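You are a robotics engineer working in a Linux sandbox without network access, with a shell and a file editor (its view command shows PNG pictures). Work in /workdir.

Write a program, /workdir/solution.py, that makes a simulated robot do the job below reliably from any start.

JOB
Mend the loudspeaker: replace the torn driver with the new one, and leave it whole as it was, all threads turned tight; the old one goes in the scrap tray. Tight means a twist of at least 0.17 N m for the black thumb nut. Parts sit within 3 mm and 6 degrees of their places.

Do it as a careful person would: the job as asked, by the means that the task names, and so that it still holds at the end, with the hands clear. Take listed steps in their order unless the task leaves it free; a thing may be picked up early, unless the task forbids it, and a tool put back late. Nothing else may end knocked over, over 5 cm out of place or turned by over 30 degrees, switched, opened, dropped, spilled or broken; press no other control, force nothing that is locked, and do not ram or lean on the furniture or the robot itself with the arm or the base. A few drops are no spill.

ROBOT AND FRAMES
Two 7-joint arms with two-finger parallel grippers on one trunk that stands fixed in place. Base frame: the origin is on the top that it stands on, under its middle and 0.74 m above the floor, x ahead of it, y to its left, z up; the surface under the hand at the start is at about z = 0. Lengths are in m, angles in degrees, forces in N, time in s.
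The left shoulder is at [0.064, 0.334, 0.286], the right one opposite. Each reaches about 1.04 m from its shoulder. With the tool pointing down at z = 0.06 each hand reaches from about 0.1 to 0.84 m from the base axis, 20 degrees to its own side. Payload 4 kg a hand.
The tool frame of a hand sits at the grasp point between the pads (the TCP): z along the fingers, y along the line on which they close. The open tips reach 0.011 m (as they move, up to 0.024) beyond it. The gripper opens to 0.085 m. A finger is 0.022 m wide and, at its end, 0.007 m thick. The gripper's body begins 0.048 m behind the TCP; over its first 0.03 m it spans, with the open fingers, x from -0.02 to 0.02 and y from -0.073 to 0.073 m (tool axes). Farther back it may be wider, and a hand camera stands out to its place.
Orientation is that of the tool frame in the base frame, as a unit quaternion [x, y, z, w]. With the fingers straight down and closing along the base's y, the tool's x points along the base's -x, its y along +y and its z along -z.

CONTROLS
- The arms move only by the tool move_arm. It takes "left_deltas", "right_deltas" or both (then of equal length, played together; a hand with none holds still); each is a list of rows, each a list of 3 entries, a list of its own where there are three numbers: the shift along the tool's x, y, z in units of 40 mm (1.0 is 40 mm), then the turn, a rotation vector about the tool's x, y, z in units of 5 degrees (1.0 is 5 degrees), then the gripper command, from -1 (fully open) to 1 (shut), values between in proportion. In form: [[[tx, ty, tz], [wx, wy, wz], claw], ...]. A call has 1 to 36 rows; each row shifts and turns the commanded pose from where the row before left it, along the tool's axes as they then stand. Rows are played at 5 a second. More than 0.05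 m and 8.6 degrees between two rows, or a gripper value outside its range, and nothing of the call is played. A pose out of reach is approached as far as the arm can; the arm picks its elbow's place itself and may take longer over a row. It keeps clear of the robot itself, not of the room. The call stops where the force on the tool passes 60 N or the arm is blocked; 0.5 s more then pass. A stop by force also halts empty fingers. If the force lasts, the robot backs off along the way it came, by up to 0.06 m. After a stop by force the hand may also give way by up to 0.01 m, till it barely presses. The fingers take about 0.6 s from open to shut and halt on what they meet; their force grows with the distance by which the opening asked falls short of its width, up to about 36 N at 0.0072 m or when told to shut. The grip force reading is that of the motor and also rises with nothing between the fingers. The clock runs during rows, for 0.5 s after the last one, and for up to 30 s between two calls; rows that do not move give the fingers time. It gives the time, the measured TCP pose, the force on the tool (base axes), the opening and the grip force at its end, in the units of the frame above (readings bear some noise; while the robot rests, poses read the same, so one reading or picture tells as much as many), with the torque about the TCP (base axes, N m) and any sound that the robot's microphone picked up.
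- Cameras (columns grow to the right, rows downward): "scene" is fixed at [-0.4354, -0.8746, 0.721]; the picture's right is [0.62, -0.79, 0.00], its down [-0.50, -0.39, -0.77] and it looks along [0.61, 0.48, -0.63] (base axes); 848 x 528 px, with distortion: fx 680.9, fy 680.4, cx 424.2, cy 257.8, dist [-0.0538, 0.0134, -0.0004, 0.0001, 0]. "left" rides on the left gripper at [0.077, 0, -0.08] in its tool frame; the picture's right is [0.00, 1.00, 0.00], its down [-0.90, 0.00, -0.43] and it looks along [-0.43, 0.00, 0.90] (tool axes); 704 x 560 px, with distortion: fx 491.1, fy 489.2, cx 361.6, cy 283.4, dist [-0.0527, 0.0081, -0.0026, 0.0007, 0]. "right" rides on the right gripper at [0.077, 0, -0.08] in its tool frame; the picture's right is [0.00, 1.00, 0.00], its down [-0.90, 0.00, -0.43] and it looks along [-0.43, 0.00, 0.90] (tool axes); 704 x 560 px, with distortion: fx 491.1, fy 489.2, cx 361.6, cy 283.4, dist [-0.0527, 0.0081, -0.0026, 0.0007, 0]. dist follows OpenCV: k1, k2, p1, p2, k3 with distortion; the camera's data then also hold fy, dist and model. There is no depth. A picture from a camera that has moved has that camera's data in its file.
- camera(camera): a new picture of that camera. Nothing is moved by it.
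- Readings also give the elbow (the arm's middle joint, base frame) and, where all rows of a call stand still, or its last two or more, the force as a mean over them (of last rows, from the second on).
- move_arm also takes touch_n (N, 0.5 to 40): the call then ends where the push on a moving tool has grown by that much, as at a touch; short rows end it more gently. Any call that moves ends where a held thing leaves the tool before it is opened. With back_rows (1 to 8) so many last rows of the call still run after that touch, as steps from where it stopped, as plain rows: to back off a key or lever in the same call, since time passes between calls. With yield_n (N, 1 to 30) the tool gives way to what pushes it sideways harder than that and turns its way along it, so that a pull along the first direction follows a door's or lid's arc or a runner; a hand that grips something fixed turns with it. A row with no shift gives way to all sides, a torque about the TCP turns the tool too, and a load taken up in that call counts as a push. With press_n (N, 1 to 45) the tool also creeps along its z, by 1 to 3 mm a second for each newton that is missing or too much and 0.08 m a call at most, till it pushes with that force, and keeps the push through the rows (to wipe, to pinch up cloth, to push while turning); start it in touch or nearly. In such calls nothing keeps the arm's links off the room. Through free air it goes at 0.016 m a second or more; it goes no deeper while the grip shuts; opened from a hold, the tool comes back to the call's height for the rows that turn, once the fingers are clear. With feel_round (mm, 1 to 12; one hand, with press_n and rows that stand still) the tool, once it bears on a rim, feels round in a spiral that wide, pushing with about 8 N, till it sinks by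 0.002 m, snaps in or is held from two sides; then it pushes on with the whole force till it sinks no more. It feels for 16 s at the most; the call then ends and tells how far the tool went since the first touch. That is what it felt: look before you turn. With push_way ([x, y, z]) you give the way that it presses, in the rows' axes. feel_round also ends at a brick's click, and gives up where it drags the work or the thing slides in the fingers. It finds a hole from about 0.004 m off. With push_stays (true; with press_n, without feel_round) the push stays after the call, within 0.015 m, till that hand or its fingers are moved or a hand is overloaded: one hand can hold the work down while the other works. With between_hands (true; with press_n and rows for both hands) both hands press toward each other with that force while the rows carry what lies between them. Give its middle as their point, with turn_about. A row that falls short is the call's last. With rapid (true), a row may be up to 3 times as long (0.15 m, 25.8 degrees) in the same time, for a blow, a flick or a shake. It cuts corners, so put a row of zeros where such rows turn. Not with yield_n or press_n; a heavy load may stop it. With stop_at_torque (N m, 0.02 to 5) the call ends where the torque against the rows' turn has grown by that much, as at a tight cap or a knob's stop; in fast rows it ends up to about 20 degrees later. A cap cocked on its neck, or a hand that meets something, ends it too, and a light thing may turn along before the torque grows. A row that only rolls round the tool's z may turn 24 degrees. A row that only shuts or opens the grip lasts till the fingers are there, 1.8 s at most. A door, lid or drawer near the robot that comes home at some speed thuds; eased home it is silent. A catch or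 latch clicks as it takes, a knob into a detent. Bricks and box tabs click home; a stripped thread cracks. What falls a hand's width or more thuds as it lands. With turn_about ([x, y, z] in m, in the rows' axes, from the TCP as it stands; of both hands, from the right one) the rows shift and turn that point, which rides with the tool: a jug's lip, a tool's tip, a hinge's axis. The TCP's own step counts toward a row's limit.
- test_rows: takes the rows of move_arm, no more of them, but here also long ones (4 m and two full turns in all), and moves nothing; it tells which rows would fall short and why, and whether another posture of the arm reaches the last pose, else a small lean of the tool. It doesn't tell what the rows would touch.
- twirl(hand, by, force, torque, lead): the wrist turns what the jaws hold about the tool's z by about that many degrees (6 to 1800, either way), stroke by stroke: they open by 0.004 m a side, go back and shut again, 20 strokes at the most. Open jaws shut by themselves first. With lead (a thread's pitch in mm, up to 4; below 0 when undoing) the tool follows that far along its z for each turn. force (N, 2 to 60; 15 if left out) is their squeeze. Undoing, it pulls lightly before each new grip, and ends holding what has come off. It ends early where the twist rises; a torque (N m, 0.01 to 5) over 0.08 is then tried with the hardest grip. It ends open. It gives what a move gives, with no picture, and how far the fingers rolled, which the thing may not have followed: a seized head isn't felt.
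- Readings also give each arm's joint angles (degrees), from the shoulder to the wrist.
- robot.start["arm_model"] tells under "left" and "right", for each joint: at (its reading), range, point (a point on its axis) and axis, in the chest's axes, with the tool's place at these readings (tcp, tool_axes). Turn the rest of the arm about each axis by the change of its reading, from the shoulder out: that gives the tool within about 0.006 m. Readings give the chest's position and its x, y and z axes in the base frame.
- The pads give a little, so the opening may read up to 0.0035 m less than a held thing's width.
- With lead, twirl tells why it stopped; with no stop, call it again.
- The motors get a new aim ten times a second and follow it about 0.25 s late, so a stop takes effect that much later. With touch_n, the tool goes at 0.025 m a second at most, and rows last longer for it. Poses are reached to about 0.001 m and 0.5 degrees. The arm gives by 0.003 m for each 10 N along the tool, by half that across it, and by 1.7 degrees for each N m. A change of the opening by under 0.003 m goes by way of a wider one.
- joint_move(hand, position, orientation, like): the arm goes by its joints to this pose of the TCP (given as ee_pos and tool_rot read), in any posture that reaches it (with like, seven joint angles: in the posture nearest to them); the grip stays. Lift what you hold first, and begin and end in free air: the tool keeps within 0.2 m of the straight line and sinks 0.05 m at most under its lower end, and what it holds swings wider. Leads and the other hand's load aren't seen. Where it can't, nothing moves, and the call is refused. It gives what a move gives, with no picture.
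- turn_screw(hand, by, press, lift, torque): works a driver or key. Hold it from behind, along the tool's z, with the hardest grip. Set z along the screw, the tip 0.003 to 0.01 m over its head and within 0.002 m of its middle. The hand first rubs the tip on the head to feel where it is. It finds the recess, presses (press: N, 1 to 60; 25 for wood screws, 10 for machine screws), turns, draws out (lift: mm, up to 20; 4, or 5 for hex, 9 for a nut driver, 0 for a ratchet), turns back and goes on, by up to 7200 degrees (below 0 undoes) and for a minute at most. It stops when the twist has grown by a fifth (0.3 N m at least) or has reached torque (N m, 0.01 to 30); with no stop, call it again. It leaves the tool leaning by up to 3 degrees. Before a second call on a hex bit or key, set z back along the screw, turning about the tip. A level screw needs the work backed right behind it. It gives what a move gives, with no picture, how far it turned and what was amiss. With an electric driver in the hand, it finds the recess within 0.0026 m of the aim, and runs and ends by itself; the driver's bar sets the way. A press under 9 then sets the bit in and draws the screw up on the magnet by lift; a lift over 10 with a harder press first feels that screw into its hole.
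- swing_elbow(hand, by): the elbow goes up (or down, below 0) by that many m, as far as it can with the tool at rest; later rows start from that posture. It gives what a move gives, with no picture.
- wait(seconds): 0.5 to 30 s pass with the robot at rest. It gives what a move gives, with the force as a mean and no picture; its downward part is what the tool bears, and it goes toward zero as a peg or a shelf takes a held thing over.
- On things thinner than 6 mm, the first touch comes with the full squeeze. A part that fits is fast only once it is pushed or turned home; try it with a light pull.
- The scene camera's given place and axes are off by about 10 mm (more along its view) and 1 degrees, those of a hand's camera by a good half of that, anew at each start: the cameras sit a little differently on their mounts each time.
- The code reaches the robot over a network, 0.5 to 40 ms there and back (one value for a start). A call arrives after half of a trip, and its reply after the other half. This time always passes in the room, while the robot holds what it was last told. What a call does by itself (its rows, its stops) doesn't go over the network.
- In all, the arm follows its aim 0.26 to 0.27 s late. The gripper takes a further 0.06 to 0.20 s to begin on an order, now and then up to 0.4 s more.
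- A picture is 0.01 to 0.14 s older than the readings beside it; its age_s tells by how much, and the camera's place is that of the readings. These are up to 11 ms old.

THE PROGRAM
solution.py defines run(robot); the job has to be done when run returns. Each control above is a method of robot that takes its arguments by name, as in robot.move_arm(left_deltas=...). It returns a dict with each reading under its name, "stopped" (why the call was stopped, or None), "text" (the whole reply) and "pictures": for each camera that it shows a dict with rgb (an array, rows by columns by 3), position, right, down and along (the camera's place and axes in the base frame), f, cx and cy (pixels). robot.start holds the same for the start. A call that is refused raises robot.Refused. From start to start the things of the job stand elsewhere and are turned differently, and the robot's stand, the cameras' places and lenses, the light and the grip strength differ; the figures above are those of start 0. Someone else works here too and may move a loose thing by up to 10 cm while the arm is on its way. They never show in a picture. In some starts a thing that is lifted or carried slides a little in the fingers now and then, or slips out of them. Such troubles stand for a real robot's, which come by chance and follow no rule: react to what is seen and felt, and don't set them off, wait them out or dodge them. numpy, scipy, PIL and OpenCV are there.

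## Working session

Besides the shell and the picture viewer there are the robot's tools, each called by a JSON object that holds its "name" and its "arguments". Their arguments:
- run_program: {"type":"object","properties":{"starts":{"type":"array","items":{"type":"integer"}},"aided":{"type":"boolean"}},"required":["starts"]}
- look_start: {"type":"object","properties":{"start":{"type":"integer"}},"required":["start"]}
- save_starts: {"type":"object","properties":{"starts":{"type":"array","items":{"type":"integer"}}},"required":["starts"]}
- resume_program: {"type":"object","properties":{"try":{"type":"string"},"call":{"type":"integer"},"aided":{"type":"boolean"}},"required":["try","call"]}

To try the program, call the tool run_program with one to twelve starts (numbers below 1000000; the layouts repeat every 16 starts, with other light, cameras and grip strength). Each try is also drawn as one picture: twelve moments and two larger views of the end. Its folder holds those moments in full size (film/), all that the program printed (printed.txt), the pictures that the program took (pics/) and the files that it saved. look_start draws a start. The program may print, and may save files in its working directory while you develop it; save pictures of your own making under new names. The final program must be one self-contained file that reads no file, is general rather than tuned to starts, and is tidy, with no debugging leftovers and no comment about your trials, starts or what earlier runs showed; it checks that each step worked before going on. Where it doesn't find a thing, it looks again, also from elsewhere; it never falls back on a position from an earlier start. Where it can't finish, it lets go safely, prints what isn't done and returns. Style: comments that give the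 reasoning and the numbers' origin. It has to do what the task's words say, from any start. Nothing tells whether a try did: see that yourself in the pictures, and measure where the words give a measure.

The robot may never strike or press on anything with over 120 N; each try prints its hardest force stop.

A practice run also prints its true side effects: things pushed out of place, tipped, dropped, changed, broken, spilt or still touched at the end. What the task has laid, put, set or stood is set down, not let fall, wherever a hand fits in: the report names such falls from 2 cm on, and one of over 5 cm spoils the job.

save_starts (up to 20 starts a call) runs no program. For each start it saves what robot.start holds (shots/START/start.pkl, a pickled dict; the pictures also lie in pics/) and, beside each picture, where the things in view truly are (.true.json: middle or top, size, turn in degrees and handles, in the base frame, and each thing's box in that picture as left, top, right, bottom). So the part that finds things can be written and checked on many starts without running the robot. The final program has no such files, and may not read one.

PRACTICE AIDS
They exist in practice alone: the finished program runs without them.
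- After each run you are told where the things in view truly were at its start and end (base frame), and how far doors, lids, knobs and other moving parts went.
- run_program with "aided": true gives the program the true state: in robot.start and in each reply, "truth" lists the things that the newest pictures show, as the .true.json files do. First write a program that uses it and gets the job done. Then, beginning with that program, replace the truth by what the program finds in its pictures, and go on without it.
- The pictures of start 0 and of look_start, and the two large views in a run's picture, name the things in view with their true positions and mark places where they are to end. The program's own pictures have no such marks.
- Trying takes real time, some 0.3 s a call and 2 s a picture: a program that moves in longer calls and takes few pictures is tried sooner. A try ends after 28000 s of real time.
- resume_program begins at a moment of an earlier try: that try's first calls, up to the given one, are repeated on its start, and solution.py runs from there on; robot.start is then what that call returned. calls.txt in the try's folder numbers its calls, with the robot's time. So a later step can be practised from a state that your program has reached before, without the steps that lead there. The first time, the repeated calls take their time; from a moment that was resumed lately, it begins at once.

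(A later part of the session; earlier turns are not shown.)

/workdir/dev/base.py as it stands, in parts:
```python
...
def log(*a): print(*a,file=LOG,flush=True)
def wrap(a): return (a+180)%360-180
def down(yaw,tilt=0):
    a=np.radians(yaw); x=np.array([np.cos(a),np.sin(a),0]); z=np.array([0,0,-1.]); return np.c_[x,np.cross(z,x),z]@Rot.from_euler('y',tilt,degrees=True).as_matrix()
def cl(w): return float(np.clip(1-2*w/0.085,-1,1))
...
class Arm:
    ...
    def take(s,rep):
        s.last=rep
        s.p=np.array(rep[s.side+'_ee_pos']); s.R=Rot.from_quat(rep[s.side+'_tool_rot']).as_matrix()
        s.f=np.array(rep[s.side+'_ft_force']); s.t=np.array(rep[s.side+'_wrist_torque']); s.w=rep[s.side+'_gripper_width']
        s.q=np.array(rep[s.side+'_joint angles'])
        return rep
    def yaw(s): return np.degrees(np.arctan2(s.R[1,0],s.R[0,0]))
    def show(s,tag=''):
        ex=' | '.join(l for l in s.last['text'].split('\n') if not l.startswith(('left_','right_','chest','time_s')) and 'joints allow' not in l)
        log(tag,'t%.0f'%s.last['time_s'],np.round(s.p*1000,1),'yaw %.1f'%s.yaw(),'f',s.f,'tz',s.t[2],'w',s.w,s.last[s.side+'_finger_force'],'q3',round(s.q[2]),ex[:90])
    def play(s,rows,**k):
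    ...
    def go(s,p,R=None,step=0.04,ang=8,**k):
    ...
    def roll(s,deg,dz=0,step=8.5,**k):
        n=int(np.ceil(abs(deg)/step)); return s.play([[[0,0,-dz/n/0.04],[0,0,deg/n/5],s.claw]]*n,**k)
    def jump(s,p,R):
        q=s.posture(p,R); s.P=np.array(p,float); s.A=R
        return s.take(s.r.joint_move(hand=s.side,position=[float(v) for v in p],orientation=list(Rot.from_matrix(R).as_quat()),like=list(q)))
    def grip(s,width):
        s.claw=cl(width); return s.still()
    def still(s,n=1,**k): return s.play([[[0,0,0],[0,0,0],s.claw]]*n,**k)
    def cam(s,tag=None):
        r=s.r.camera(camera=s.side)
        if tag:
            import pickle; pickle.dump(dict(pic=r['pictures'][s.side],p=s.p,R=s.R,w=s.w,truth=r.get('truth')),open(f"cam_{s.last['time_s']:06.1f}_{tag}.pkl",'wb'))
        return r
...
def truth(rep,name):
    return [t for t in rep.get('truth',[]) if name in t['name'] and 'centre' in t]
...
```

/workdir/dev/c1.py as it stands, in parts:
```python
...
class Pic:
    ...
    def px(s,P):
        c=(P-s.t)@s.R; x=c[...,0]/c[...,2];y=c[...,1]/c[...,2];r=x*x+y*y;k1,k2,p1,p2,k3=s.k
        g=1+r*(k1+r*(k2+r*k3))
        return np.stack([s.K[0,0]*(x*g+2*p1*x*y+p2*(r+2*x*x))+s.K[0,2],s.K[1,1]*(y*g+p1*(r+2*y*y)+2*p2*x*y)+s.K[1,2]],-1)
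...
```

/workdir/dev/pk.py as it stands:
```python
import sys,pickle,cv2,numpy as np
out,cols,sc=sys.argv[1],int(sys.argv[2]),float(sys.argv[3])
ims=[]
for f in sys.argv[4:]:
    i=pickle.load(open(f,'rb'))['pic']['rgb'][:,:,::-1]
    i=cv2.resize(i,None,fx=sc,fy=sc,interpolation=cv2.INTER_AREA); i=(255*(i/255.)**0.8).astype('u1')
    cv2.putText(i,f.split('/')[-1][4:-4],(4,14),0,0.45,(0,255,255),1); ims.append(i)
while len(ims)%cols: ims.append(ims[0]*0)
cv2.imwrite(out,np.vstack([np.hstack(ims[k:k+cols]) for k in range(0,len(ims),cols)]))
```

```bash
cd /workdir; grep -v '^ *$' runs/010_start14/log.txt | sed -e 's/stopped in row/ROW/; s/(left hand): the force on the tool changed by as much as was asked; the.*//' | cut -c1-190 | head -120
```

```text
   truth [('abinet', [0.252, -0.268, 0.051], 0.0, 0), ('grille', [0.252, -0.252, 0.097], 0.0, 0)]
shut t421 [ 251.8 -261.9  111.3] yaw -90.2 f [ 0.5  0.1 -0.3] tz -0.02 w 0.0579 37.5 q3 -10 
lift t424 [ 252.5 -261.7  165.8] yaw -90.2 f [-1.3 -0.7 -1.6] tz -0.02 w 0.0579 37.4 q3 -11 
set t430 [190.7 -20.8  26.5] yaw -90.2 f [-0.6  0.1 -1. ] tz -0.03 w 0.0579 38.2 q3 -8 ROW 8 
ring shut t439 [ 251.9 -261.7  118.6] yaw -90.3 f [ 1.6 -0.7  0.8] tz -0.02 w 0.05 37.1 q3 -10 
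lift t442 [ 252.3 -262.   165.7] yaw -90.3 f [-0.4 -0.3 -0.7] tz 0.0 w 0.05 37.7 q3 -11 
   truth [('r ring', [0.252, -0.261, 0.146], 0.0, 0), ('driver', [0.252, -0.261, 0.078], 0.0, 0)]
set t451 [191.6  79.2  26.5] yaw -90.3 f [-0.2  0.3  0.8] tz 0.04 w 0.05 37.6 q3 -6 ROW 24 
   truth [('r ring', [0.192, 0.08, 0.007], 0.0, 0)]
torn shut t462 [ 252.4 -262.   108.9] yaw -90.3 f [ 0.  -0.1  0.3] tz -0.03 w 0.05 37.4 q3 -14 
lift t466 [ 252.3 -261.5  171. ] yaw -90.3 f [ 0.5  0.2 -0.7] tz 0.03 w 0.05 37.8 q3 -14 
   truth [('driver', [0.252, -0.26, 0.14], 0.0, 0)]
torn (0, 0, 0) stop1 f0 [ 0.1 -0.1 -0.9] t475 [ 252.3 -261.6  108.9] yaw -90.3 f [ 0.  -0.4  0.2] tz -0.01 w 0.05 38.1 q3 -14 
   truth [('abinet', [0.252, -0.268, 0.051], 0.0, 0), ('driver', [0.252, -0.26, 0.078], 0.0, 0)]
torn (1.5, 0, 0) stop1 f0 [-2.4 -0.7  0.8] t487 [ 252.4 -261.7  108.9] yaw -90.3 f [-2.6 -0.4  1. ] tz 0.03 w 0.05 37.8 q3 -14 
   truth [('abinet', [0.252, -0.268, 0.051], 0.0, 0), ('driver', [0.252, -0.26, 0.078], 0.0, 0)]
torn (3, 0, 0) stop1 f0 [-2.4 -0.2  0.5] t497 [ 254.5 -262.3  116.5] yaw -90.4 f [-1.8  1.1  0.2] tz 0.0 w 0.05 37.9 q3 -14 
   truth [('abinet', [0.252, -0.268, 0.051], 0.0, 0), ('driver', [0.254, -0.261, 0.085], 0.0, 0)]
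torn (0, 3, 0) stop1 f0 [-0.3 -3.8  0.8] t507 [ 251.9 -260.1  115.6] yaw -90.3 f [ 0.2 -4.   0.9] tz -0.03 w 0.05 38.0 q3 -14 
   truth [('abinet', [0.252, -0.268, 0.051], 0.0, 0), ('driver', [0.252, -0.259, 0.084], 0.0, 1)]
torn (0, 4.5, 0) stop1 f0 [ 0.1 -3.   0.2] t516 [ 252.  -258.5  117.3] yaw -90.3 f [ 0.6 -2.9  0.4] tz -0.02 w 0.05 37.5 q3 -14 
   truth [('abinet', [0.252, -0.267, 0.051], 0.0, 0), ('driver', [0.252, -0.258, 0.086], 0.0, 4)]
in t522 [ 252.3 -260.9  130.3] yaw -90.3 f [-0.2  0.6 -1.8] tz 0.02 w 0.05 38.3 q3 -14 ROW 13 
   truth [('abinet', [0.252, -0.267, 0.051], 0.0, 0), ('driver', [0.252, -0.26, 0.078], 1.0, 0)]
ring shut t530 [193.5  79.1  24.4] yaw -90.3 f [-0.1 -0.2 -0.2] tz -0.01 w 0.0498 38.2 q3 -7 
ring (0, 0, 0) stop0 f0 [-0.2  1.3  2. ] t539 [ 251.9 -261.9  116.3] yaw -90.2 f [-0.9  0.6  2.3] tz -0.03 w 0.0498 38.6 q3 -16 
   truth [('abinet', [0.252, -0.267, 0.051], 0.0, 0), ('r ring', [0.252, -0.26, 0.099], 0.0, 0)]
ring (1, 0, 0) stop0 f0 [0.  0.  1.2] t546 [ 253.3 -262.4  116.6] yaw -90.2 f [-1.  -0.3  3.3] tz 0.0 w 0.0498 37.6 q3 -17 
   truth [('abinet', [0.252, -0.267, 0.051], 0.0, 0), ('r ring', [0.253, -0.261, 0.099], 0.0, 0)]
ring (2, 0, 0) stop0 f0 [-1.3  0.4  1.6] t552 [ 254.1 -262.3  116.8] yaw -90.3 f [-1.4  0.5  1.1] tz 0.0 w 0.0498 37.8 q3 -17 
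   truth [('abinet', [0.252, -0.267, 0.051], 0.0, 0), ('r ring', [0.254, -0.261, 0.099], 0.0, 0)]
ring (0, 2, 0) stop0 f0 [ 0.6 -0.6 -0.4] t559 [ 252.  -259.9  117.1] yaw -90.2 f [-0.7 -0.1 -0.6] tz 0.02 w 0.0498 38.3 q3 -16 
   truth [('abinet', [0.252, -0.267, 0.051], 0.0, 0), ('r ring', [0.252, -0.259, 0.099], 0.0, 0)]
ring (0, 3, 0) stop0 f0 [-0.9 -1.5  2.5] t566 [ 252.1 -259.7  119.2] yaw -90.3 f [-0.7 -2.5  2.4] tz 0.01 w 0.0498 38.3 q3 -16 
   truth [('abinet', [0.252, -0.267, 0.051], 0.0, 0), ('r ring', [0.252, -0.258, 0.101], 0.0, 0)]
in t571 [ 252.5 -262.1  117.1] yaw -90.2 f [-0.5  0.8  0. ] tz 0.02 w 0.0498 37.7 q3 -16 
   truth [('abinet', [0.252, -0.267, 0.051], 0.0, 0), ('r ring', [0.253, -0.261, 0.099], 0.0, 0), ('driver', [0.252, -0.26, 0.078], 0.0, 0)]
{'name': 'round grille', 'centre': [0.191, -0.011, 0.012], 'size': [0.097, 0.092, 0.024], 'yaw': 0.0, 'tilt': 0, 'foot_top_z': [0.0, 0.024]}
grille shut t580 [190.9 -20.8  27.6] yaw -90.3 f [-0.5 -0.5  0.6] tz 0.0 w 0.058 37.1 q3 -13 
grille (0, 0, 0) stop1 f0 [-0.2  1.1  1.3] t592 [ 252.4 -262.3  112.5] yaw -90.3 f [-0.1 -0.2 -0.6] tz -0.01 w 0.058 37.4 q3 -17 
   truth [('abinet', [0.252, -0.267, 0.051], 0.0, 0), ('grille', [0.252, -0.252, 0.097], 0.0, 0)]
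grille (1, 0, 0) stop1 f0 [0.2 1.2 0.8] t601 [ 253.  -262.   112.4] yaw -90.3 f [-1.5  0.5  0.9] tz -0.01 w 0.058 37.7 q3 -17 
   truth [('abinet', [0.252, -0.267, 0.051], 0.0, 0), ('grille', [0.253, -0.252, 0.097], 0.0, 0)]
grille (2, 0, 0) stop1 f0 [-0.4  0.4 -0.3] t607 [ 253.5 -262.2  128.3] yaw -90.3 f [-2.3  0.9  0.1] tz 0.0 w 0.058 38.6 q3 -17 
   truth [('abinet', [0.252, -0.267, 0.051], 0.0, 0), ('grille', [0.253, -0.252, 0.113], 0.0, 0)]
grille (0, 2, 0) stop1 f0 [ 0.  -0.3  1. ] t615 [ 251.9 -260.5  112.2] yaw -90.3 f [ 0.1 -2.7  0.7] tz -0.03 w 0.058 38.2 q3 -17 
   truth [('abinet', [0.252, -0.267, 0.051], 0.0, 0), ('grille', [0.252, -0.251, 0.097], 0.0, 0)]
grille (0, 0, 2) stop1 f0 [-0.2  0.6  0.6] t621 [ 252.1 -261.7  129.2] yaw -88.1 f [-0.1 -0.8 -0.4] tz 0.01 w 0.058 37.9 q3 -16 
   truth [('abinet', [0.252, -0.267, 0.051], 0.0, 0), ('grille', [0.252, -0.252, 0.114], 3.0, 0)]
grille (0, 0, 4) stop1 f0 [0.4 0.1 0.6] t627 [ 251.9 -262.1  129.4] yaw -86.1 f [ 0.6 -0.2  0.2] tz -0.02 w 0.058 37.3 q3 -16 
   truth [('abinet', [0.252, -0.267, 0.051], 0.0, 0), ('grille', [0.251, -0.252, 0.114], 5.0, 0)]
in t634 [ 252.7 -261.9  112.4] yaw -90.0 f [-0.8 -0.6  1.1] tz 0.04 w 0.058 37.3 q3 -16 ROW 25 
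   truth [('abinet', [0.252, -0.267, 0.051], 0.0, 0), ('grille', [0.253, -0.252, 0.097], 1.0, 0)]
RESYNC [ 0.0002  0.0087 -0.0122]  -0.4008, 0.6977]
left joints allow a turn about the tool's z of: [280.0, -160.0]
chest position: [0.0001, 0.0001, 0.2858]
chest axes: [[1.0, 0.0, 0.0001], [0.0, 1.0, -0.0001], [-0.0001, 0.0001, 1.0]]
nut shut t643 [ 149.8 -129.7   57.2] yaw -30.4 f [-3.  -4.5 22.5] tz 0.01 w 0.0001 29.3 q3 -4 
RESYNC [-0.0016 -0.0069  0.0046] lbow: [0.0979, -0.4037, 0.6962]
left joints allow a turn about the tool's z of: [210.0, -200.0]
chest position: [0.0001, 0.0001, 0.2858]
chest axes: [[1.0, 0.0, 0.0], [0.0, 1.0, 0.0], [0.0, 0.0, 1.0]]
nut (0, 0, 0) stop0 f0 [1.1 0.  0.8] t655 [ 251.9 -217.7  135.6] yaw 60.3 f [0.4 0.  0.1] tz 0.02 w 0.0001 29.9 q3 16 
   truth [('abinet', [0.252, -0.267, 0.051], 0.0, 0), ('mb nut', [0.138, -0.118, 0.011], 130.0, 80), ('mb nut', [0.2, -0.12, 0.015], 124.0, 0), ('mb nut', [0.117, -0.162, 0.011], 152.0, 80)]
nut (1, 0, 0) stop0 f0 [-0.4  0.1  0.1] t662 [ 253.6 -217.2  135. ] yaw 60.3 f [ 0.1 -0.1 -0.3] tz 0.0 w 0.0001 29.5 q3 16 
   truth [('abinet', [0.252, -0.267, 0.051], 0.0, 0), ('mb nut', [0.138, -0.118, 0.011], 130.0, 80), ('mb nut', [0.2, -0.12, 0.015], 124.0, 0), ('mb nut', [0.117, -0.162, 0.011], 152.0, 80)]
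nut (2, 0, 0) stop0 f0 [ 0.6 -0.2 -0.3] t670 [ 255.  -216.9  135.6] yaw 60.3 f [ 0.1  0.4 -0.2] tz -0.01 w 0.0001 29.0 q3 16 
   truth [('abinet', [0.252, -0.267, 0.051], 0.0, 0), ('mb nut', [0.138, -0.118, 0.011], 130.0, 80), ('mb nut', [0.2, -0.12, 0.015], 124.0, 0), ('mb nut', [0.117, -0.162, 0.011], 152.0, 80)]
nut (0, 2, 0) stop0 f0 [ 0.4  0.5 -0.5] t677 [ 253.1 -214.7  135.2] yaw 60.3 f [-0.2  0.2  0. ] tz -0.03 w 0.0001 28.9 q3 16 
   truth [('abinet', [0.252, -0.267, 0.051], 0.0, 0), ('mb nut', [0.138, -0.118, 0.011], 130.0, 80), ('mb nut', [0.2, -0.12, 0.015], 124.0, 0), ('mb nut', [0.117, -0.162, 0.011], 152.0, 80)]
nut (0, 3, 0) stop0 f0 [ 0.1 -0.7 -0.1] t684 [ 253.2 -213.4  135.2] yaw 60.3 f [ 0.4 -0.1 -0.1] tz -0.02 w 0.0001 29.8 q3 16 
   truth [('abinet', [0.252, -0.267, 0.051], 0.0, 0), ('mb nut', [0.138, -0.118, 0.011], 130.0, 80), ('mb nut', [0.2, -0.12, 0.015], 124.0, 0), ('mb nut', [0.117, -0.162, 0.011], 152.0, 80)]
nut on t692 [ 253.7 -215.4  134.8] yaw 60.3 f [ 0.   0.2 -0.3] tz -0.02 w 0.0001 29.8 q3 16 
   truth [('mb nut', [0.138, -0.118, 0.011], 130.0, 80), ('mb nut', [0.2, -0.12, 0.015], 124.0, 0), ('mb nut', [0.117, -0.162, 0.011], 152.0, 80)]
turn 0 t697 [ 253.4 -215.5  135.3] yaw 156.0 f [-0.3 -0.1 -0.4] tz -0.03 w 0.0001 28.8 q3 -46 
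   truth [('mb nut', [0.138, -0.118, 0.011], 130.0, 80), ('mb nut', [0.2, -0.12, 0.015], 124.0, 0), ('mb nut', [0.117, -0.162, 0.011], 152.0, 80)]
turn 1 t710 [ 254.2 -215.3  134.5] yaw 156.1 f [ 0.6 -1.1 -0.3] tz 0.02 w 0.0001 30.5 q3 -46 
   truth [('mb nut', [0.138, -0.118, 0.011], 130.0, 80), ('mb nut', [0.2, -0.12, 0.015], 124.0, 0), ('mb nut', [0.117, -0.162, 0.011], 152.0, 80)]
turn 2 t722 [ 253.7 -215.7  134.9] yaw 155.9 f [-0.2  1.3 -0.2] tz 0.02 w 0.0 30.6 q3 -46 
turn 3 t735 [ 253.2 -215.3  134.9] yaw 155.9 f [ 0.  -0.6 -0.4] tz 0.0 w 0.0002 30.6 q3 -46 
turn 4 t748 [ 253.1 -215.3  135.3] yaw 156.2 f [-0.5  0.5  0.3] tz 0.0 w 0.0002 30.7 q3 -46 
   truth [('mb nut', [0.138, -0.118, 0.011], 130.0, 80), ('mb nut', [0.2, -0.12, 0.015], 124.0, 0), ('mb nut', [0.117, -0.162, 0.011], 152.0, 80)]
turn 5 t760 [ 252.8 -214.5  135.2] yaw 156.0 f [ 0.  -0.8 -0.1] tz 0.0 w 0.0001 30.6 q3 -46 
turn 6 t773 [ 253.3 -215.8  135.1] yaw 156.1 f [-0.2  0.1  0.5] tz -0.01 w 0.0 30.8 q3 -46 
RESYNC [-0.0012 -0.0009 -0.0059] elbow: [0.0998, -0.4048, 0.6973]
left joints allow a turn about the tool's z of: [340.0, -70.0]
chest position: [0.0001, 0.0001, 0.2858]
chest axes: [[1.0, 0.0, 0.0], [0.0, 1.0, 0.0], [0.0, 0.0, 1.0]]
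turn 7 t785 [ 253.8 -215.7  135.3] yaw 155.9 f [ 0.5  0.7 -0.9] tz -0.04 w 0.0 30.1 q3 -47 
turn 8 t798 [ 253.9 -215.6  135.3] yaw 156.0 f [-0.4 -0.4 -0.5] tz -0.03 w 0.0 30.5 q3 -46 
turn 9 t810 [ 253.7 -215.2  135.3] yaw 156.0 f [ 0.3 -0.3  0.8] tz 0.02 w 0.0003 30.4 q3 -46 
turn 10 t823 [ 253.1 -215.3  134.8] yaw 156.2 f [-0.6  0.   0.1] tz 0.0 w 0.0 30.2 q3 -46 
turn 11 t835 [ 253.4 -215.7  135.1] yaw 156.0 f [-0.5 -0.5 -0.4] tz 0.01 w 0.0001 30.6 q3 -46 
turn 12 t848 [ 253.7 -215.3  134.2] yaw 156.1 f [-0.8  0.6 -0.5] tz 0.01 w 0.0 30.7 q3 -46 
nut shut t866 [ 200.8 -118.7   48.7] yaw -30.1 f [ 0.  -0.5  0.9] tz -0.01 w 0.0246 37.5 q3 -5 
nut on t876 [ 290.5 -282.1  143.7] yaw 59.7 f [-1.8  0.6 -0.3] tz 0.01 w 0.0246 37.5 q3 10 ROW 13 
   truth [('mb nut', [0.138, -0.118, 0.011], 130.0, 80), ('mb nut', [0.29, -0.282, 0.11], -145.0, 0), ('mb nut', [0.117, -0.162, 0.011], 152.0, 80)]
turn 0 t884 [ 290.5 -282.2  142.8] yaw 155.5 f [-2.8  1.4  1.8] tz 0.02 w 0.0246 37.7 q3 -39 
   truth [('mb nut', [0.138, -0.118, 0.011], 130.0, 80), ('mb nut', [0.291, -0.282, 0.109], -49.0, 0), ('mb nut', [0.117, -0.162, 0.011], 152.0, 80)]
turn 1 t898 [ 289.3 -281.8  138.8] yaw 155.8 f [-3.7  3.1  4.9] tz 0.0 w 0.0244 38.0 q3 -37 
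   truth [('mb nut', [0.138, -0.118, 0.011], 130.0, 80), ('mb nut', [0.291, -0.282, 0.109], 48.0, 0), ('mb nut', [0.117, -0.162, 0.011], 152.0, 80)]
turn 2 t913 [ 290.2 -281.8  135.6] yaw 155.8 f [-2.7  1.3  3. ] tz -0.03 w 0.0245 38.1 q3 -37 
turn 3 t931 [ 290.5 -282.1  132.1] yaw 155.4 f [-2.5  2.   3.4] tz 0.03 w 0.0251 38.1 q3 -36 
RESYNC [-0.0052 -0.0036  0.0023] elbow: [0.0998, -0.4048, 0.6973]
left joints allow a turn about the tool's z of: [320.0, -60.0]
chest position: [0.0001, 0.0001, 0.2858]
chest axes: [[1.0, 0.0, 0.0], [0.0, 1.0, 0.0], [0.0, 0.0, 1.0]]
turn 4 t946 [ 294.6 -284.1  108.7] yaw 155.9 f [ 2.3 -2.   4.4] tz 0.02 w 0.0 27.8 q3 -36 
   truth [('mb nut', [0.138, -0.118, 0.011], 130.0, 80), ('mb nut', [0.281, -0.321, 0.107], 89.0, 0), ('mb nut', [0.117, -0.162, 0.011], 152.0, 80)]
turn 5 t954 [ 290.4 -282.4  108.9] yaw 48.7 f [ 0.1 -0.2  2.7] tz 0.01 w 0.0003 27.9 q3 14 ROW 2 (left hand): the held thing left the tool; the commanded pose is now the 
     s allow a turn about the tool's z of: [310.0, -70.0] | chest position: [0.0001, 0.0001, 0.2858] | chest axes: [[1.0, 0.0, 0.0], [0.0, 1.0, 0.0], [0.0, 0.0, 1.0]] | ROW 2 (left hand): th
held t956 [ 290.3 -282.8  108.9] yaw 48.5 f [ 0.6 -0.1  0.6] tz 0.01 w 0.0003 27.3 q3 14 ROW 3 (left hand): the held thing left the tool; the commanded pose is now the 
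more t957 [ 289.9 -282.7  108.8] yaw 47.6 f [-0.4  0.  -0.2] tz 0.01 w 0.0003 27.2 q3 14 
more t959 [ 289.8 -282.7  108.8] yaw 46.7 f [ 0.3  0.1 -0.2] tz -0.02 w 0.0003 26.5 q3 14 
more t960 [ 289.7 -282.7  108.8] yaw 45.6 f [ 0.3  0.2 -0.3] tz 0.02 w 0.0003 27.0 q3 14 
more t962 [ 289.8 -282.   109. ] yaw 44.7 f [0.3 0.5 0. ] tz -0.02 w 0.0003 26.8 q3 14 
   truth [('abinet', [0.242, -0.31, 0.051], -13.0, 0), ('mb nut', [0.138, -0.118, 0.011], 130.0, 80), ('mb nut', [0.276, -0.333, 0.107], 73.0, 0), ('mb nut', [0.117, -0.162, 0.011], 152.0, 8
nut shut t975 [ 137.8 -118.6   46.2] yaw -30.1 f [-0.5 -0.5  3.7] tz -0.01 w 0.0103 38.1 q3 0 
nut on t986 [ 215.1 -283.5  135.3] yaw 59.8 f [ 0.2 -0.3 -0.4] tz 0.0 w 0.0103 37.6 q3 19 
   truth [('mb nut', [0.205, -0.281, 0.101], -120.0, 89), ('mb nut', [0.276, -0.333, 0.107], 73.0, 0), ('mb nut', [0.117, -0.162, 0.011], 152.0, 80)]
```

```bash
cd /workdir; ls runs/010_start14/ | tr '\n' ' '; python - <<'E'
import pickle,glob
last=None
for f in sorted(glob.glob('runs/010_start14/cam_*.pkl')):
    d=pickle.load(open(f,'rb')); s=[(t['centre'],t['tilt']) for t in d['truth'] if 'nut' in t['name'] and 'centre' in t]
    if s!=last: print(f[-28:],s)
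    last=s
E
python dev/pk.py /tmp/p.png 3 0.6 runs/010_start14/cam_06[34]*.pkl runs/010_start14/cam_08[5-9]*.pkl
```

```text
calls.txt cam_0416.1_grille_on.pkl cam_0439.3_ring_held.pkl cam_0442.1_ring_held.pkl cam_0445.6_ring_held.pkl cam_0453.8_ring_table.pkl cam_0457.4_torn_on.pkl cam_0461.9_torn_held.pkl cam_0465.6_torn_held.pkl cam_0475.4_torn_0_0.pkl cam_0487.0_torn_1.5_0.pkl cam_0496.9_torn_3_0.pkl cam_0506.6_torn_0_3.pkl cam_0516.2_torn_0_4.5.pkl cam_0523.6_torn_on.pkl cam_0526.0_ring_table.pkl cam_0533.8_ring_held.pkl cam_0539.1_ring_0_0.pkl cam_0545.7_ring_1_0.pkl cam_0552.4_ring_2_0.pkl cam_0559.0_ring_0_2.pkl cam_0565.6_ring_0_3.pkl cam_0573.5_ring_on.pkl cam_0575.6_grille_table.pkl cam_0583.3_grille_held.pkl cam_0591.6_grille_0_0.pkl cam_0600.8_grille_1_0.pkl cam_0606.7_grille_2_0.pkl cam_0615.3_grille_0_2.pkl cam_0621.3_grille_0_0.pkl cam_0626.6_grille_0_0.pkl cam_0635.6_grille_on.pkl cam_0639.9_nut_table.pkl cam_0648.7_nut_held.pkl cam_0654.6_nut_0_0.pkl cam_0662.1_nut_1_0.pkl cam_0669.5_nut_2_0.pkl cam_0677.0_nut_0_2.pkl cam_0684.4_nut_0_3.pkl cam_0691.5_nut_on.pkl cam_0697.0_nut_on.pkl cam_0709.8_nut_on.pkl cam_0747.7_nut_on.pkl cam_0862.8_nut_table.pkl cam_0872.0_nut_held.pkl cam_0876.0_nut_on.pkl cam_0883.6_nut_on.pkl cam_0898.5_nut_on.pkl cam_0945.9_nut_on.pkl cam_0961.7_nut_on.pkl cam_0971.3_nut_table.pkl cam_0980.9_nut_held.pkl cam_0986.0_nut_on.pkl cam_1007.3_nut_on.pkl cam_1009.4_nut_on.pkl cam_1011.5_nut_on.pkl film film.png log.txt pics printed.txt solution.py t14/cam_0416.1_grille_on.pkl [([0.15, -0.121, 0.015], 0), ([0.2, -0.12, 0.015], 0), ([0.123, -0.144, 0.015], 0)]
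rt14/cam_0648.7_nut_held.pkl [([0.138, -0.118, 0.011], 80), ([0.2, -0.12, 0.015], 0), ([0.117, -0.162, 0.011], 80)]
rt14/cam_0872.0_nut_held.pkl [([0.138, -0.118, 0.011], 80), ([0.291, -0.282, 0.145], 0), ([0.117, -0.162, 0.011], 80)]
tart14/cam_0876.0_nut_on.pkl [([0.138, -0.118, 0.011], 80), ([0.29, -0.282, 0.11], 0), ([0.117, -0.162, 0.011], 80)]
tart14/cam_0883.6_nut_on.pkl [([0.138, -0.118, 0.011], 80), ([0.291, -0.282, 0.109], 0), ([0.117, -0.162, 0.011], 80)]
tart14/cam_0945.9_nut_on.pkl [([0.138, -0.118, 0.011], 80), ([0.281, -0.321, 0.107], 0), ([0.117, -0.162, 0.011], 80)]
tart14/cam_0961.7_nut_on.pkl [([0.138, -0.118, 0.011], 80), ([0.276, -0.333, 0.107], 0), ([0.117, -0.162, 0.011], 80)]
rt14/cam_0980.9_nut_held.pkl [([0.205, -0.282, 0.141], 89), ([0.276, -0.333, 0.107], 0), ([0.117, -0.162, 0.011], 80)]
tart14/cam_0986.0_nut_on.pkl [([0.205, -0.281, 0.101], 89), ([0.276, -0.333, 0.107], 0), ([0.117, -0.162, 0.011], 80)]
tart14/cam_1007.3_nut_on.pkl [([0.243, -0.265, 0.098], 91), ([0.278, -0.342, 0.107], 0), ([0.117, -0.162, 0.011], 80)]
```

View /tmp/p.png

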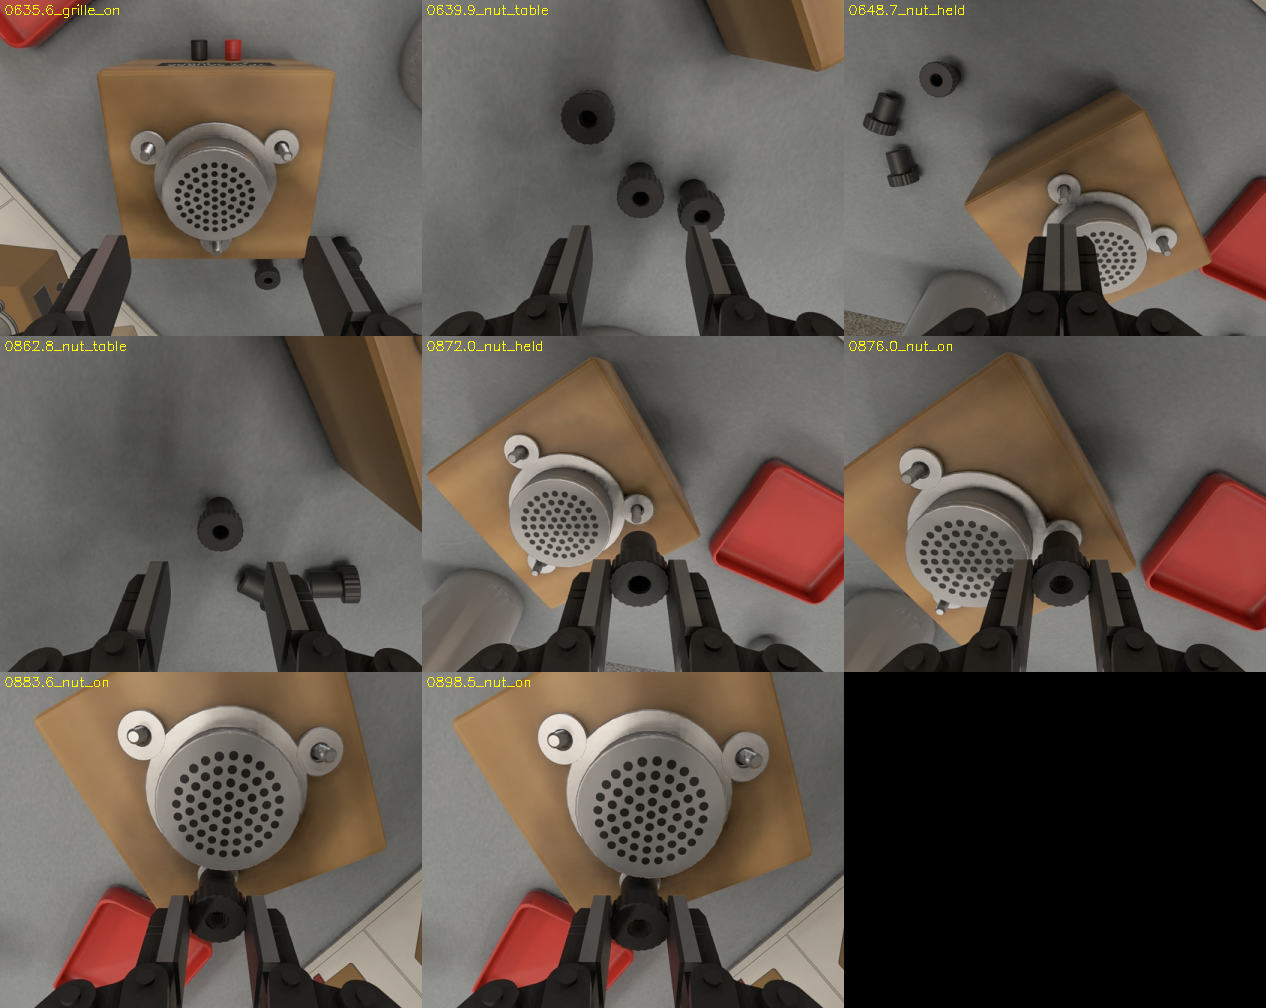

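```bash
cd /workdir; grep "^set" runs/008_start14/log.txt | cut -c1-60 | head -3; cat > /tmp/o.py <<'E'
import sys; sys.path.insert(0,'dev')
from c1 import *
out=[]
for i in (0,1,5,11,3,9):
    d=pickle.load(open(f'shots/{i}/start.pkl','rb'))['pictures']['scene']; p=Pic(d); im=p.rgb[:,:,::-1].copy()
    im=(255*(im/255.)**0.7).astype('u1')
    for z in np.arange(0,1.0,0.1):
        u=p.px(np.array([0,0,z])); cv2.circle(im,tuple(u.astype(int)),3,(0,255,0),-1)
        u=p.px(np.array([-0.1,0,z])); cv2.circle(im,tuple(u.astype(int)),2,(0,0,255),-1)
    a=np.linspace(0,6.3,50); cv2.polylines(im,[p.px(np.c_[0.05*np.cos(a),0.05*np.sin(a),0*a]).astype('i4')],0,(0,255,255))
    out.append(im); print(i,d['position'])
cv2.imwrite('/tmp/m.png',np.vstack([np.hstack(out[k:k+2]) for k in (0,2,4)]))
E
python /tmp/o.py
```

```text
set t154 [ 149.6 -120.3   44.8] yaw -29.8 f [-0.2  0.4  0.2]
set t281 [ 200.3 -120.3   44.7] yaw -29.8 f [ 0.6 -0.1  0.7]
set t407 [ 121.7 -145.3   44.3] yaw 16.7 f [ 0.1 -0.3  1. ] 
0 [-0.435 -0.875  0.721]
1 [-0.756 -0.095  1.329]
5 [ 0.565 -0.41   1.141]
11 [ 0.314 -0.077  1.083]
3 [ 0.532 -1.35   1.272]
9 [ 0.578 -0.995  0.597]
```

View /tmp/m.png

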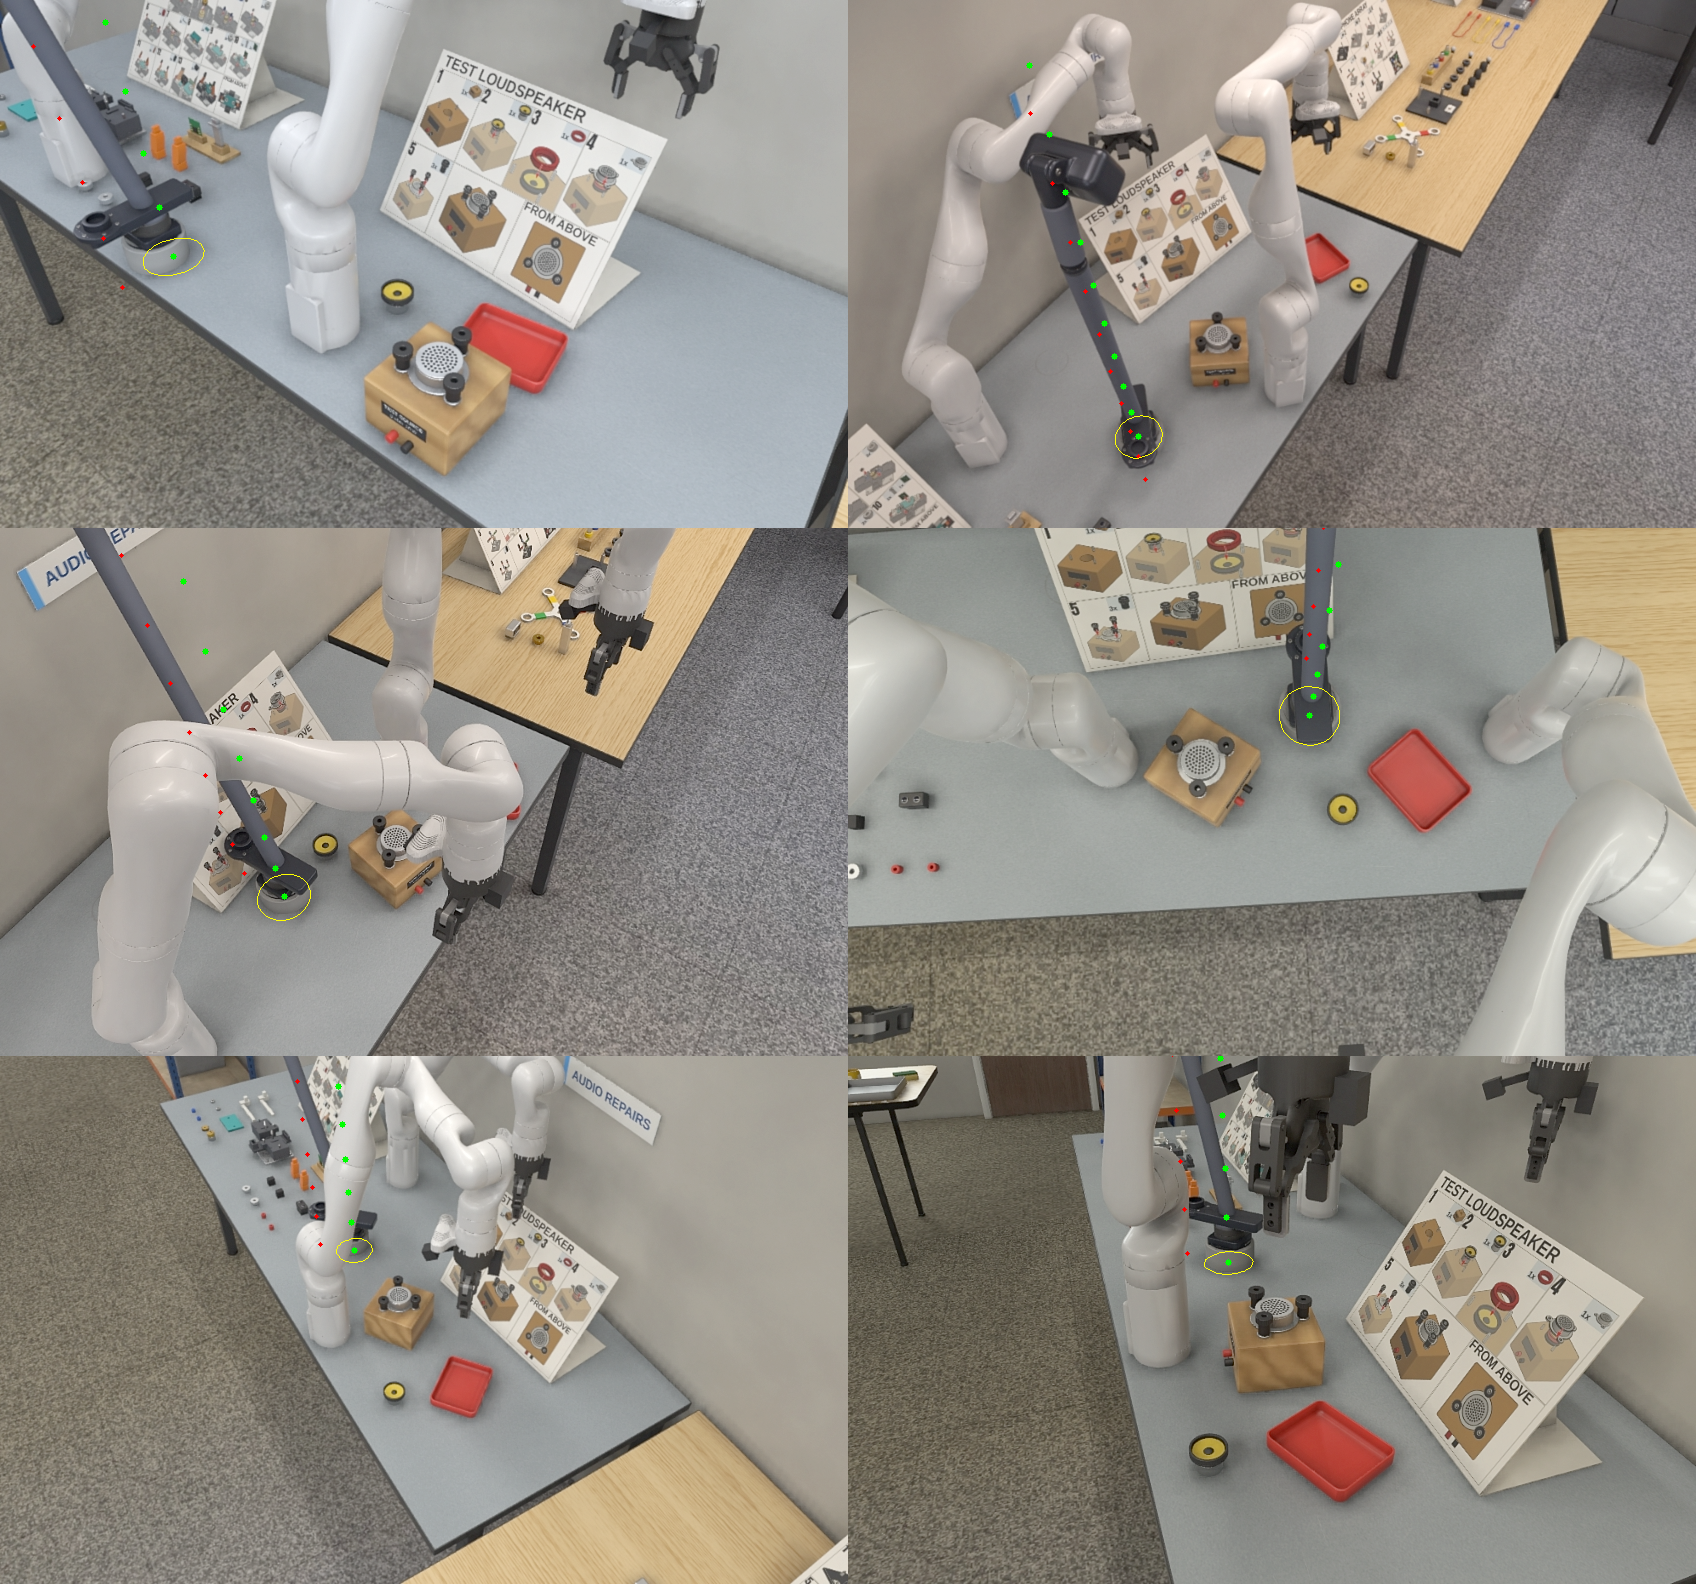

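```bash
cd /workdir; cat > dev/e8.py <<'E'
def near(rep,name,xy):
    t=truth(rep,name); return min(t,key=lambda k:np.linalg.norm(np.array(k['centre'][:2])-xy))
def run(robot):
    a=Arm(robot,'left'); b=Arm(robot,'right'); Z=[0,0,0]
    C=np.array([0.251,-0.260]); N=[C+0.044*np.array([np.cos(t),np.sin(t)]) for t in np.radians([90,-30,210])]
    b.jump([0.26,-0.66,0.3],down(-60)); a.jump([0.3,-0.15,0.33],down(-80))
    def st(tag):
        r=a.cam(); c=truth(r,'cabinet'); k=near(r,'nut',n); log('  ',tag,'t%.0f'%a.last['time_s'],np.round(a.p*1000,1),'yaw %.1f'%a.yaw(),'tz',a.t[2],'f',a.f,'nut',k['centre'],k['yaw'],'cab',c[0]['centre'][:2] if c else None,c[0]['yaw'] if c else None,[v for kk,v in a.last.items() if 'sound' in kk or 'heard' in kk])
    def stroke(deg,**k):
        m=int(np.ceil(abs(deg)/11)); a.claw=1; a.still(); a.play([[[0,0,deg/360000/m/0.04],[0,0,deg/m/5],1]]*m,**k)
    def back(y):
        d=(a.yaw()-y); d=d%360 if abs(wrap(d))>1 and back.sg>0 else -((-d)%360)
        a.claw=cl(0.032); a.still(); m=int(np.ceil(abs(d)/11)); dz=(a.P[2]-0.1355)
        a.play([[[0,0,dz/m/0.04],[0,0,d/m/5],a.claw]]*m)
    n=N[0]
    a.grip(0.036); a.go([*n,0.17],down(-70)); a.roll(100,step=11); a.z(0.1355,step=0.01); a.grip(0); a.still(3); st('grip')
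    for j in range(14): a.play([[Z,[0,0,-1/5],1]]*2+[[Z,Z,1]]*3); log('undo',round(a.yaw(),1),a.t[2])
    st('undone'); stroke(-172); st('stroke'); back.sg=1; back(-170); stroke(-200); st('stroke')
    a.play([[[0,0,200/360000/18/0.04],[0,0,200/18/5],1]]*18); back.sg=-1; back(30); stroke(200,stop_at_torque=0.1); log(a.last['text'][-330:]); st('fast'); a.still(3); st('held')
    back(30); a.grip(0); a.still(3); st('regrip')
    for j in range(12): a.play([[Z,[0,0,1/5],1]]*2+[[Z,Z,1]]*3); log('do',round(a.yaw(),1),a.t[2],a.f)
    st('tight')
    for j in range(10): a.play([[Z,[0,0,2/5],1]]*2+[[Z,Z,1]]*3); log('do',round(a.yaw(),1),a.t[2],a.f,'crack' in a.last['text'])
    st('over'); a.grip(0.036); a.z(0.17); n=np.array(near(a.cam(),'nut',N[1])['centre'][:2])
    a.go([*n,0.17],down(-70)); a.roll(100,step=11); a.z(0.1355,step=0.01); back.sg=1
    for i in range(12):
        stroke(-200)
        if i<11: back(-170)
    a.z(0.155,step=0.0015,touch_n=3); a.show('pull'); st('free'); a.z(0.165); n=np.array(near(a.cam('nut_held'),'nut',n)['centre'][:2]); n=a.P[:2].copy()
    for o in [(0,0),(1,0),(2,0),(3,0),(0,1),(0,2),(0,3),(-2,0),(0,-2)]:
        a.go([*(n+np.array(o)/1000),0.147]); a.z(0.131,step=0.001,touch_n=4); 
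        if o==(0,0): log(a.last['text'][-300:])
        st('try %s'%(o,)); a.z(0.15,step=0.004)
    a.go([*n,0.147]); a.z(0.131,step=0.001,touch_n=4); st('on'); back.sg=-1
    for i in range(14):
        stroke(200,stop_at_torque=0.1); s=a.last['stopped']; st('stroke %d %s'%(i,bool(s)))
        if s: break
        back(30)
    a.still(3); st('held')
    for j in range(4):
        a.play([[Z,[0,0,1/5],1]]*30,stop_at_torque=0.1); st('slow'); a.still(3); st('held')
    a.grip(0.036); a.z(0.17); n=np.array(near(a.cam(),'nut',N[2])['centre'][:2])
    a.go([*n,0.17],down(-70)); a.roll(60,step=11); a.z(0.1355,step=0.01); stroke(-150); a.grip(0.032)
    a.take(robot.twirl(hand='left',by=360,force=15,torque=0.24,lead=1.0)); a.P=a.p.copy(); a.A=a.R.copy(); log(a.last['text'][-400:]); st('twirl')
    a.grip(0); a.still(3)
    for j in range(10): a.play([[Z,[0,0,-1/5],1]]*2+[[Z,Z,1]]*3); log('undo',round(a.yaw(),1),a.t[2])
    a.grip(0.036); a.z(0.2)
E
cat dev/base.py dev/e8.py > solution.py
```

```text
(no output)
```

{"name": "run_program", "arguments": {"starts": [14,30], "aided": true}}

```text
start 14: the program ran to its end; ended at 493 s after 265 calls; force stops 0; side effects: none; picture: runs/011_start14/film.png
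truly, at the start (base frame, m): loudspeaker cabinet middle [0.251, -0.267, 0.051], turned 0.0 degrees; new driver middle [0.308, -0.566, 0.019], turned 108.0 degrees; round grille middle [0.251, -0.251, 0.097], turned 0.0 degrees; black thumb nut middle [0.251, -0.216, 0.104], turned 0.0 degrees; black thumb nut middle [0.289, -0.282, 0.104], turned 0.0 degrees; black thumb nut middle [0.213, -0.282, 0.104], turned 0.0 degrees; scrap tray top [0.39, -0.419, 0.004], turned -57.0 degrees; loudspeaker leaflet middle [0.499, -0.113, 0.133], turned -60.0 degrees; scrap tray middle [0.39, -0.419, 0.013], turned -57.0 degrees
truly, at the end (base frame, m): loudspeaker cabinet middle [0.252, -0.267, 0.051], turned 0.0 degrees; new driver middle [0.308, -0.566, 0.019], turned 108.0 degrees; round grille middle [0.252, -0.251, 0.097], turned 0.0 degrees; black thumb nut middle [0.252, -0.216, 0.104], turned -30.0 degrees; black thumb nut middle [0.29, -0.282, 0.104], turned 40.0 degrees; black thumb nut middle [0.214, -0.282, 0.104], turned 6.0 degrees; scrap tray top [0.39, -0.419, 0.004], turned -57.0 degrees; scrap tray middle [0.39, -0.419, 0.013], turned -57.0 degrees; loudspeaker leaflet middle [0.499, -0.113, 0.133], turned -60.0 degrees

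start 30: the program ran to its end; ended at 484 s after 265 calls; force stops 0; side effects: none; picture: runs/011_start30/film.png
truly, at the start (base frame, m): loudspeaker cabinet middle [0.251, -0.267, 0.051], turned 0.0 degrees; new driver middle [0.308, -0.566, 0.019], turned 108.0 degrees; round grille middle [0.251, -0.251, 0.097], turned 0.0 degrees; black thumb nut middle [0.251, -0.216, 0.104], turned 0.0 degrees; black thumb nut middle [0.289, -0.282, 0.104], turned 0.0 degrees; black thumb nut middle [0.213, -0.282, 0.104], turned 0.0 degrees; scrap tray top [0.39, -0.419, 0.004], turned -57.0 degrees; loudspeaker leaflet middle [0.499, -0.113, 0.133], turned -60.0 degrees; scrap tray middle [0.39, -0.419, 0.013], turned -57.0 degrees
truly, at the end (base frame, m): loudspeaker cabinet middle [0.252, -0.267, 0.051], turned 0.0 degrees; new driver middle [0.308, -0.566, 0.019], turned 108.0 degrees; round grille middle [0.252, -0.251, 0.097], turned 0.0 degrees; black thumb nut middle [0.252, -0.216, 0.104], turned -30.0 degrees; black thumb nut middle [0.29, -0.282, 0.104], turned 41.0 degrees; black thumb nut middle [0.214, -0.282, 0.104], turned 8.0 degrees; scrap tray top [0.39, -0.419, 0.004], turned -57.0 degrees; scrap tray middle [0.39, -0.419, 0.013], turned -57.0 degrees; loudspeaker leaflet middle [0.499, -0.113, 0.133], turned -60.0 degrees
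```

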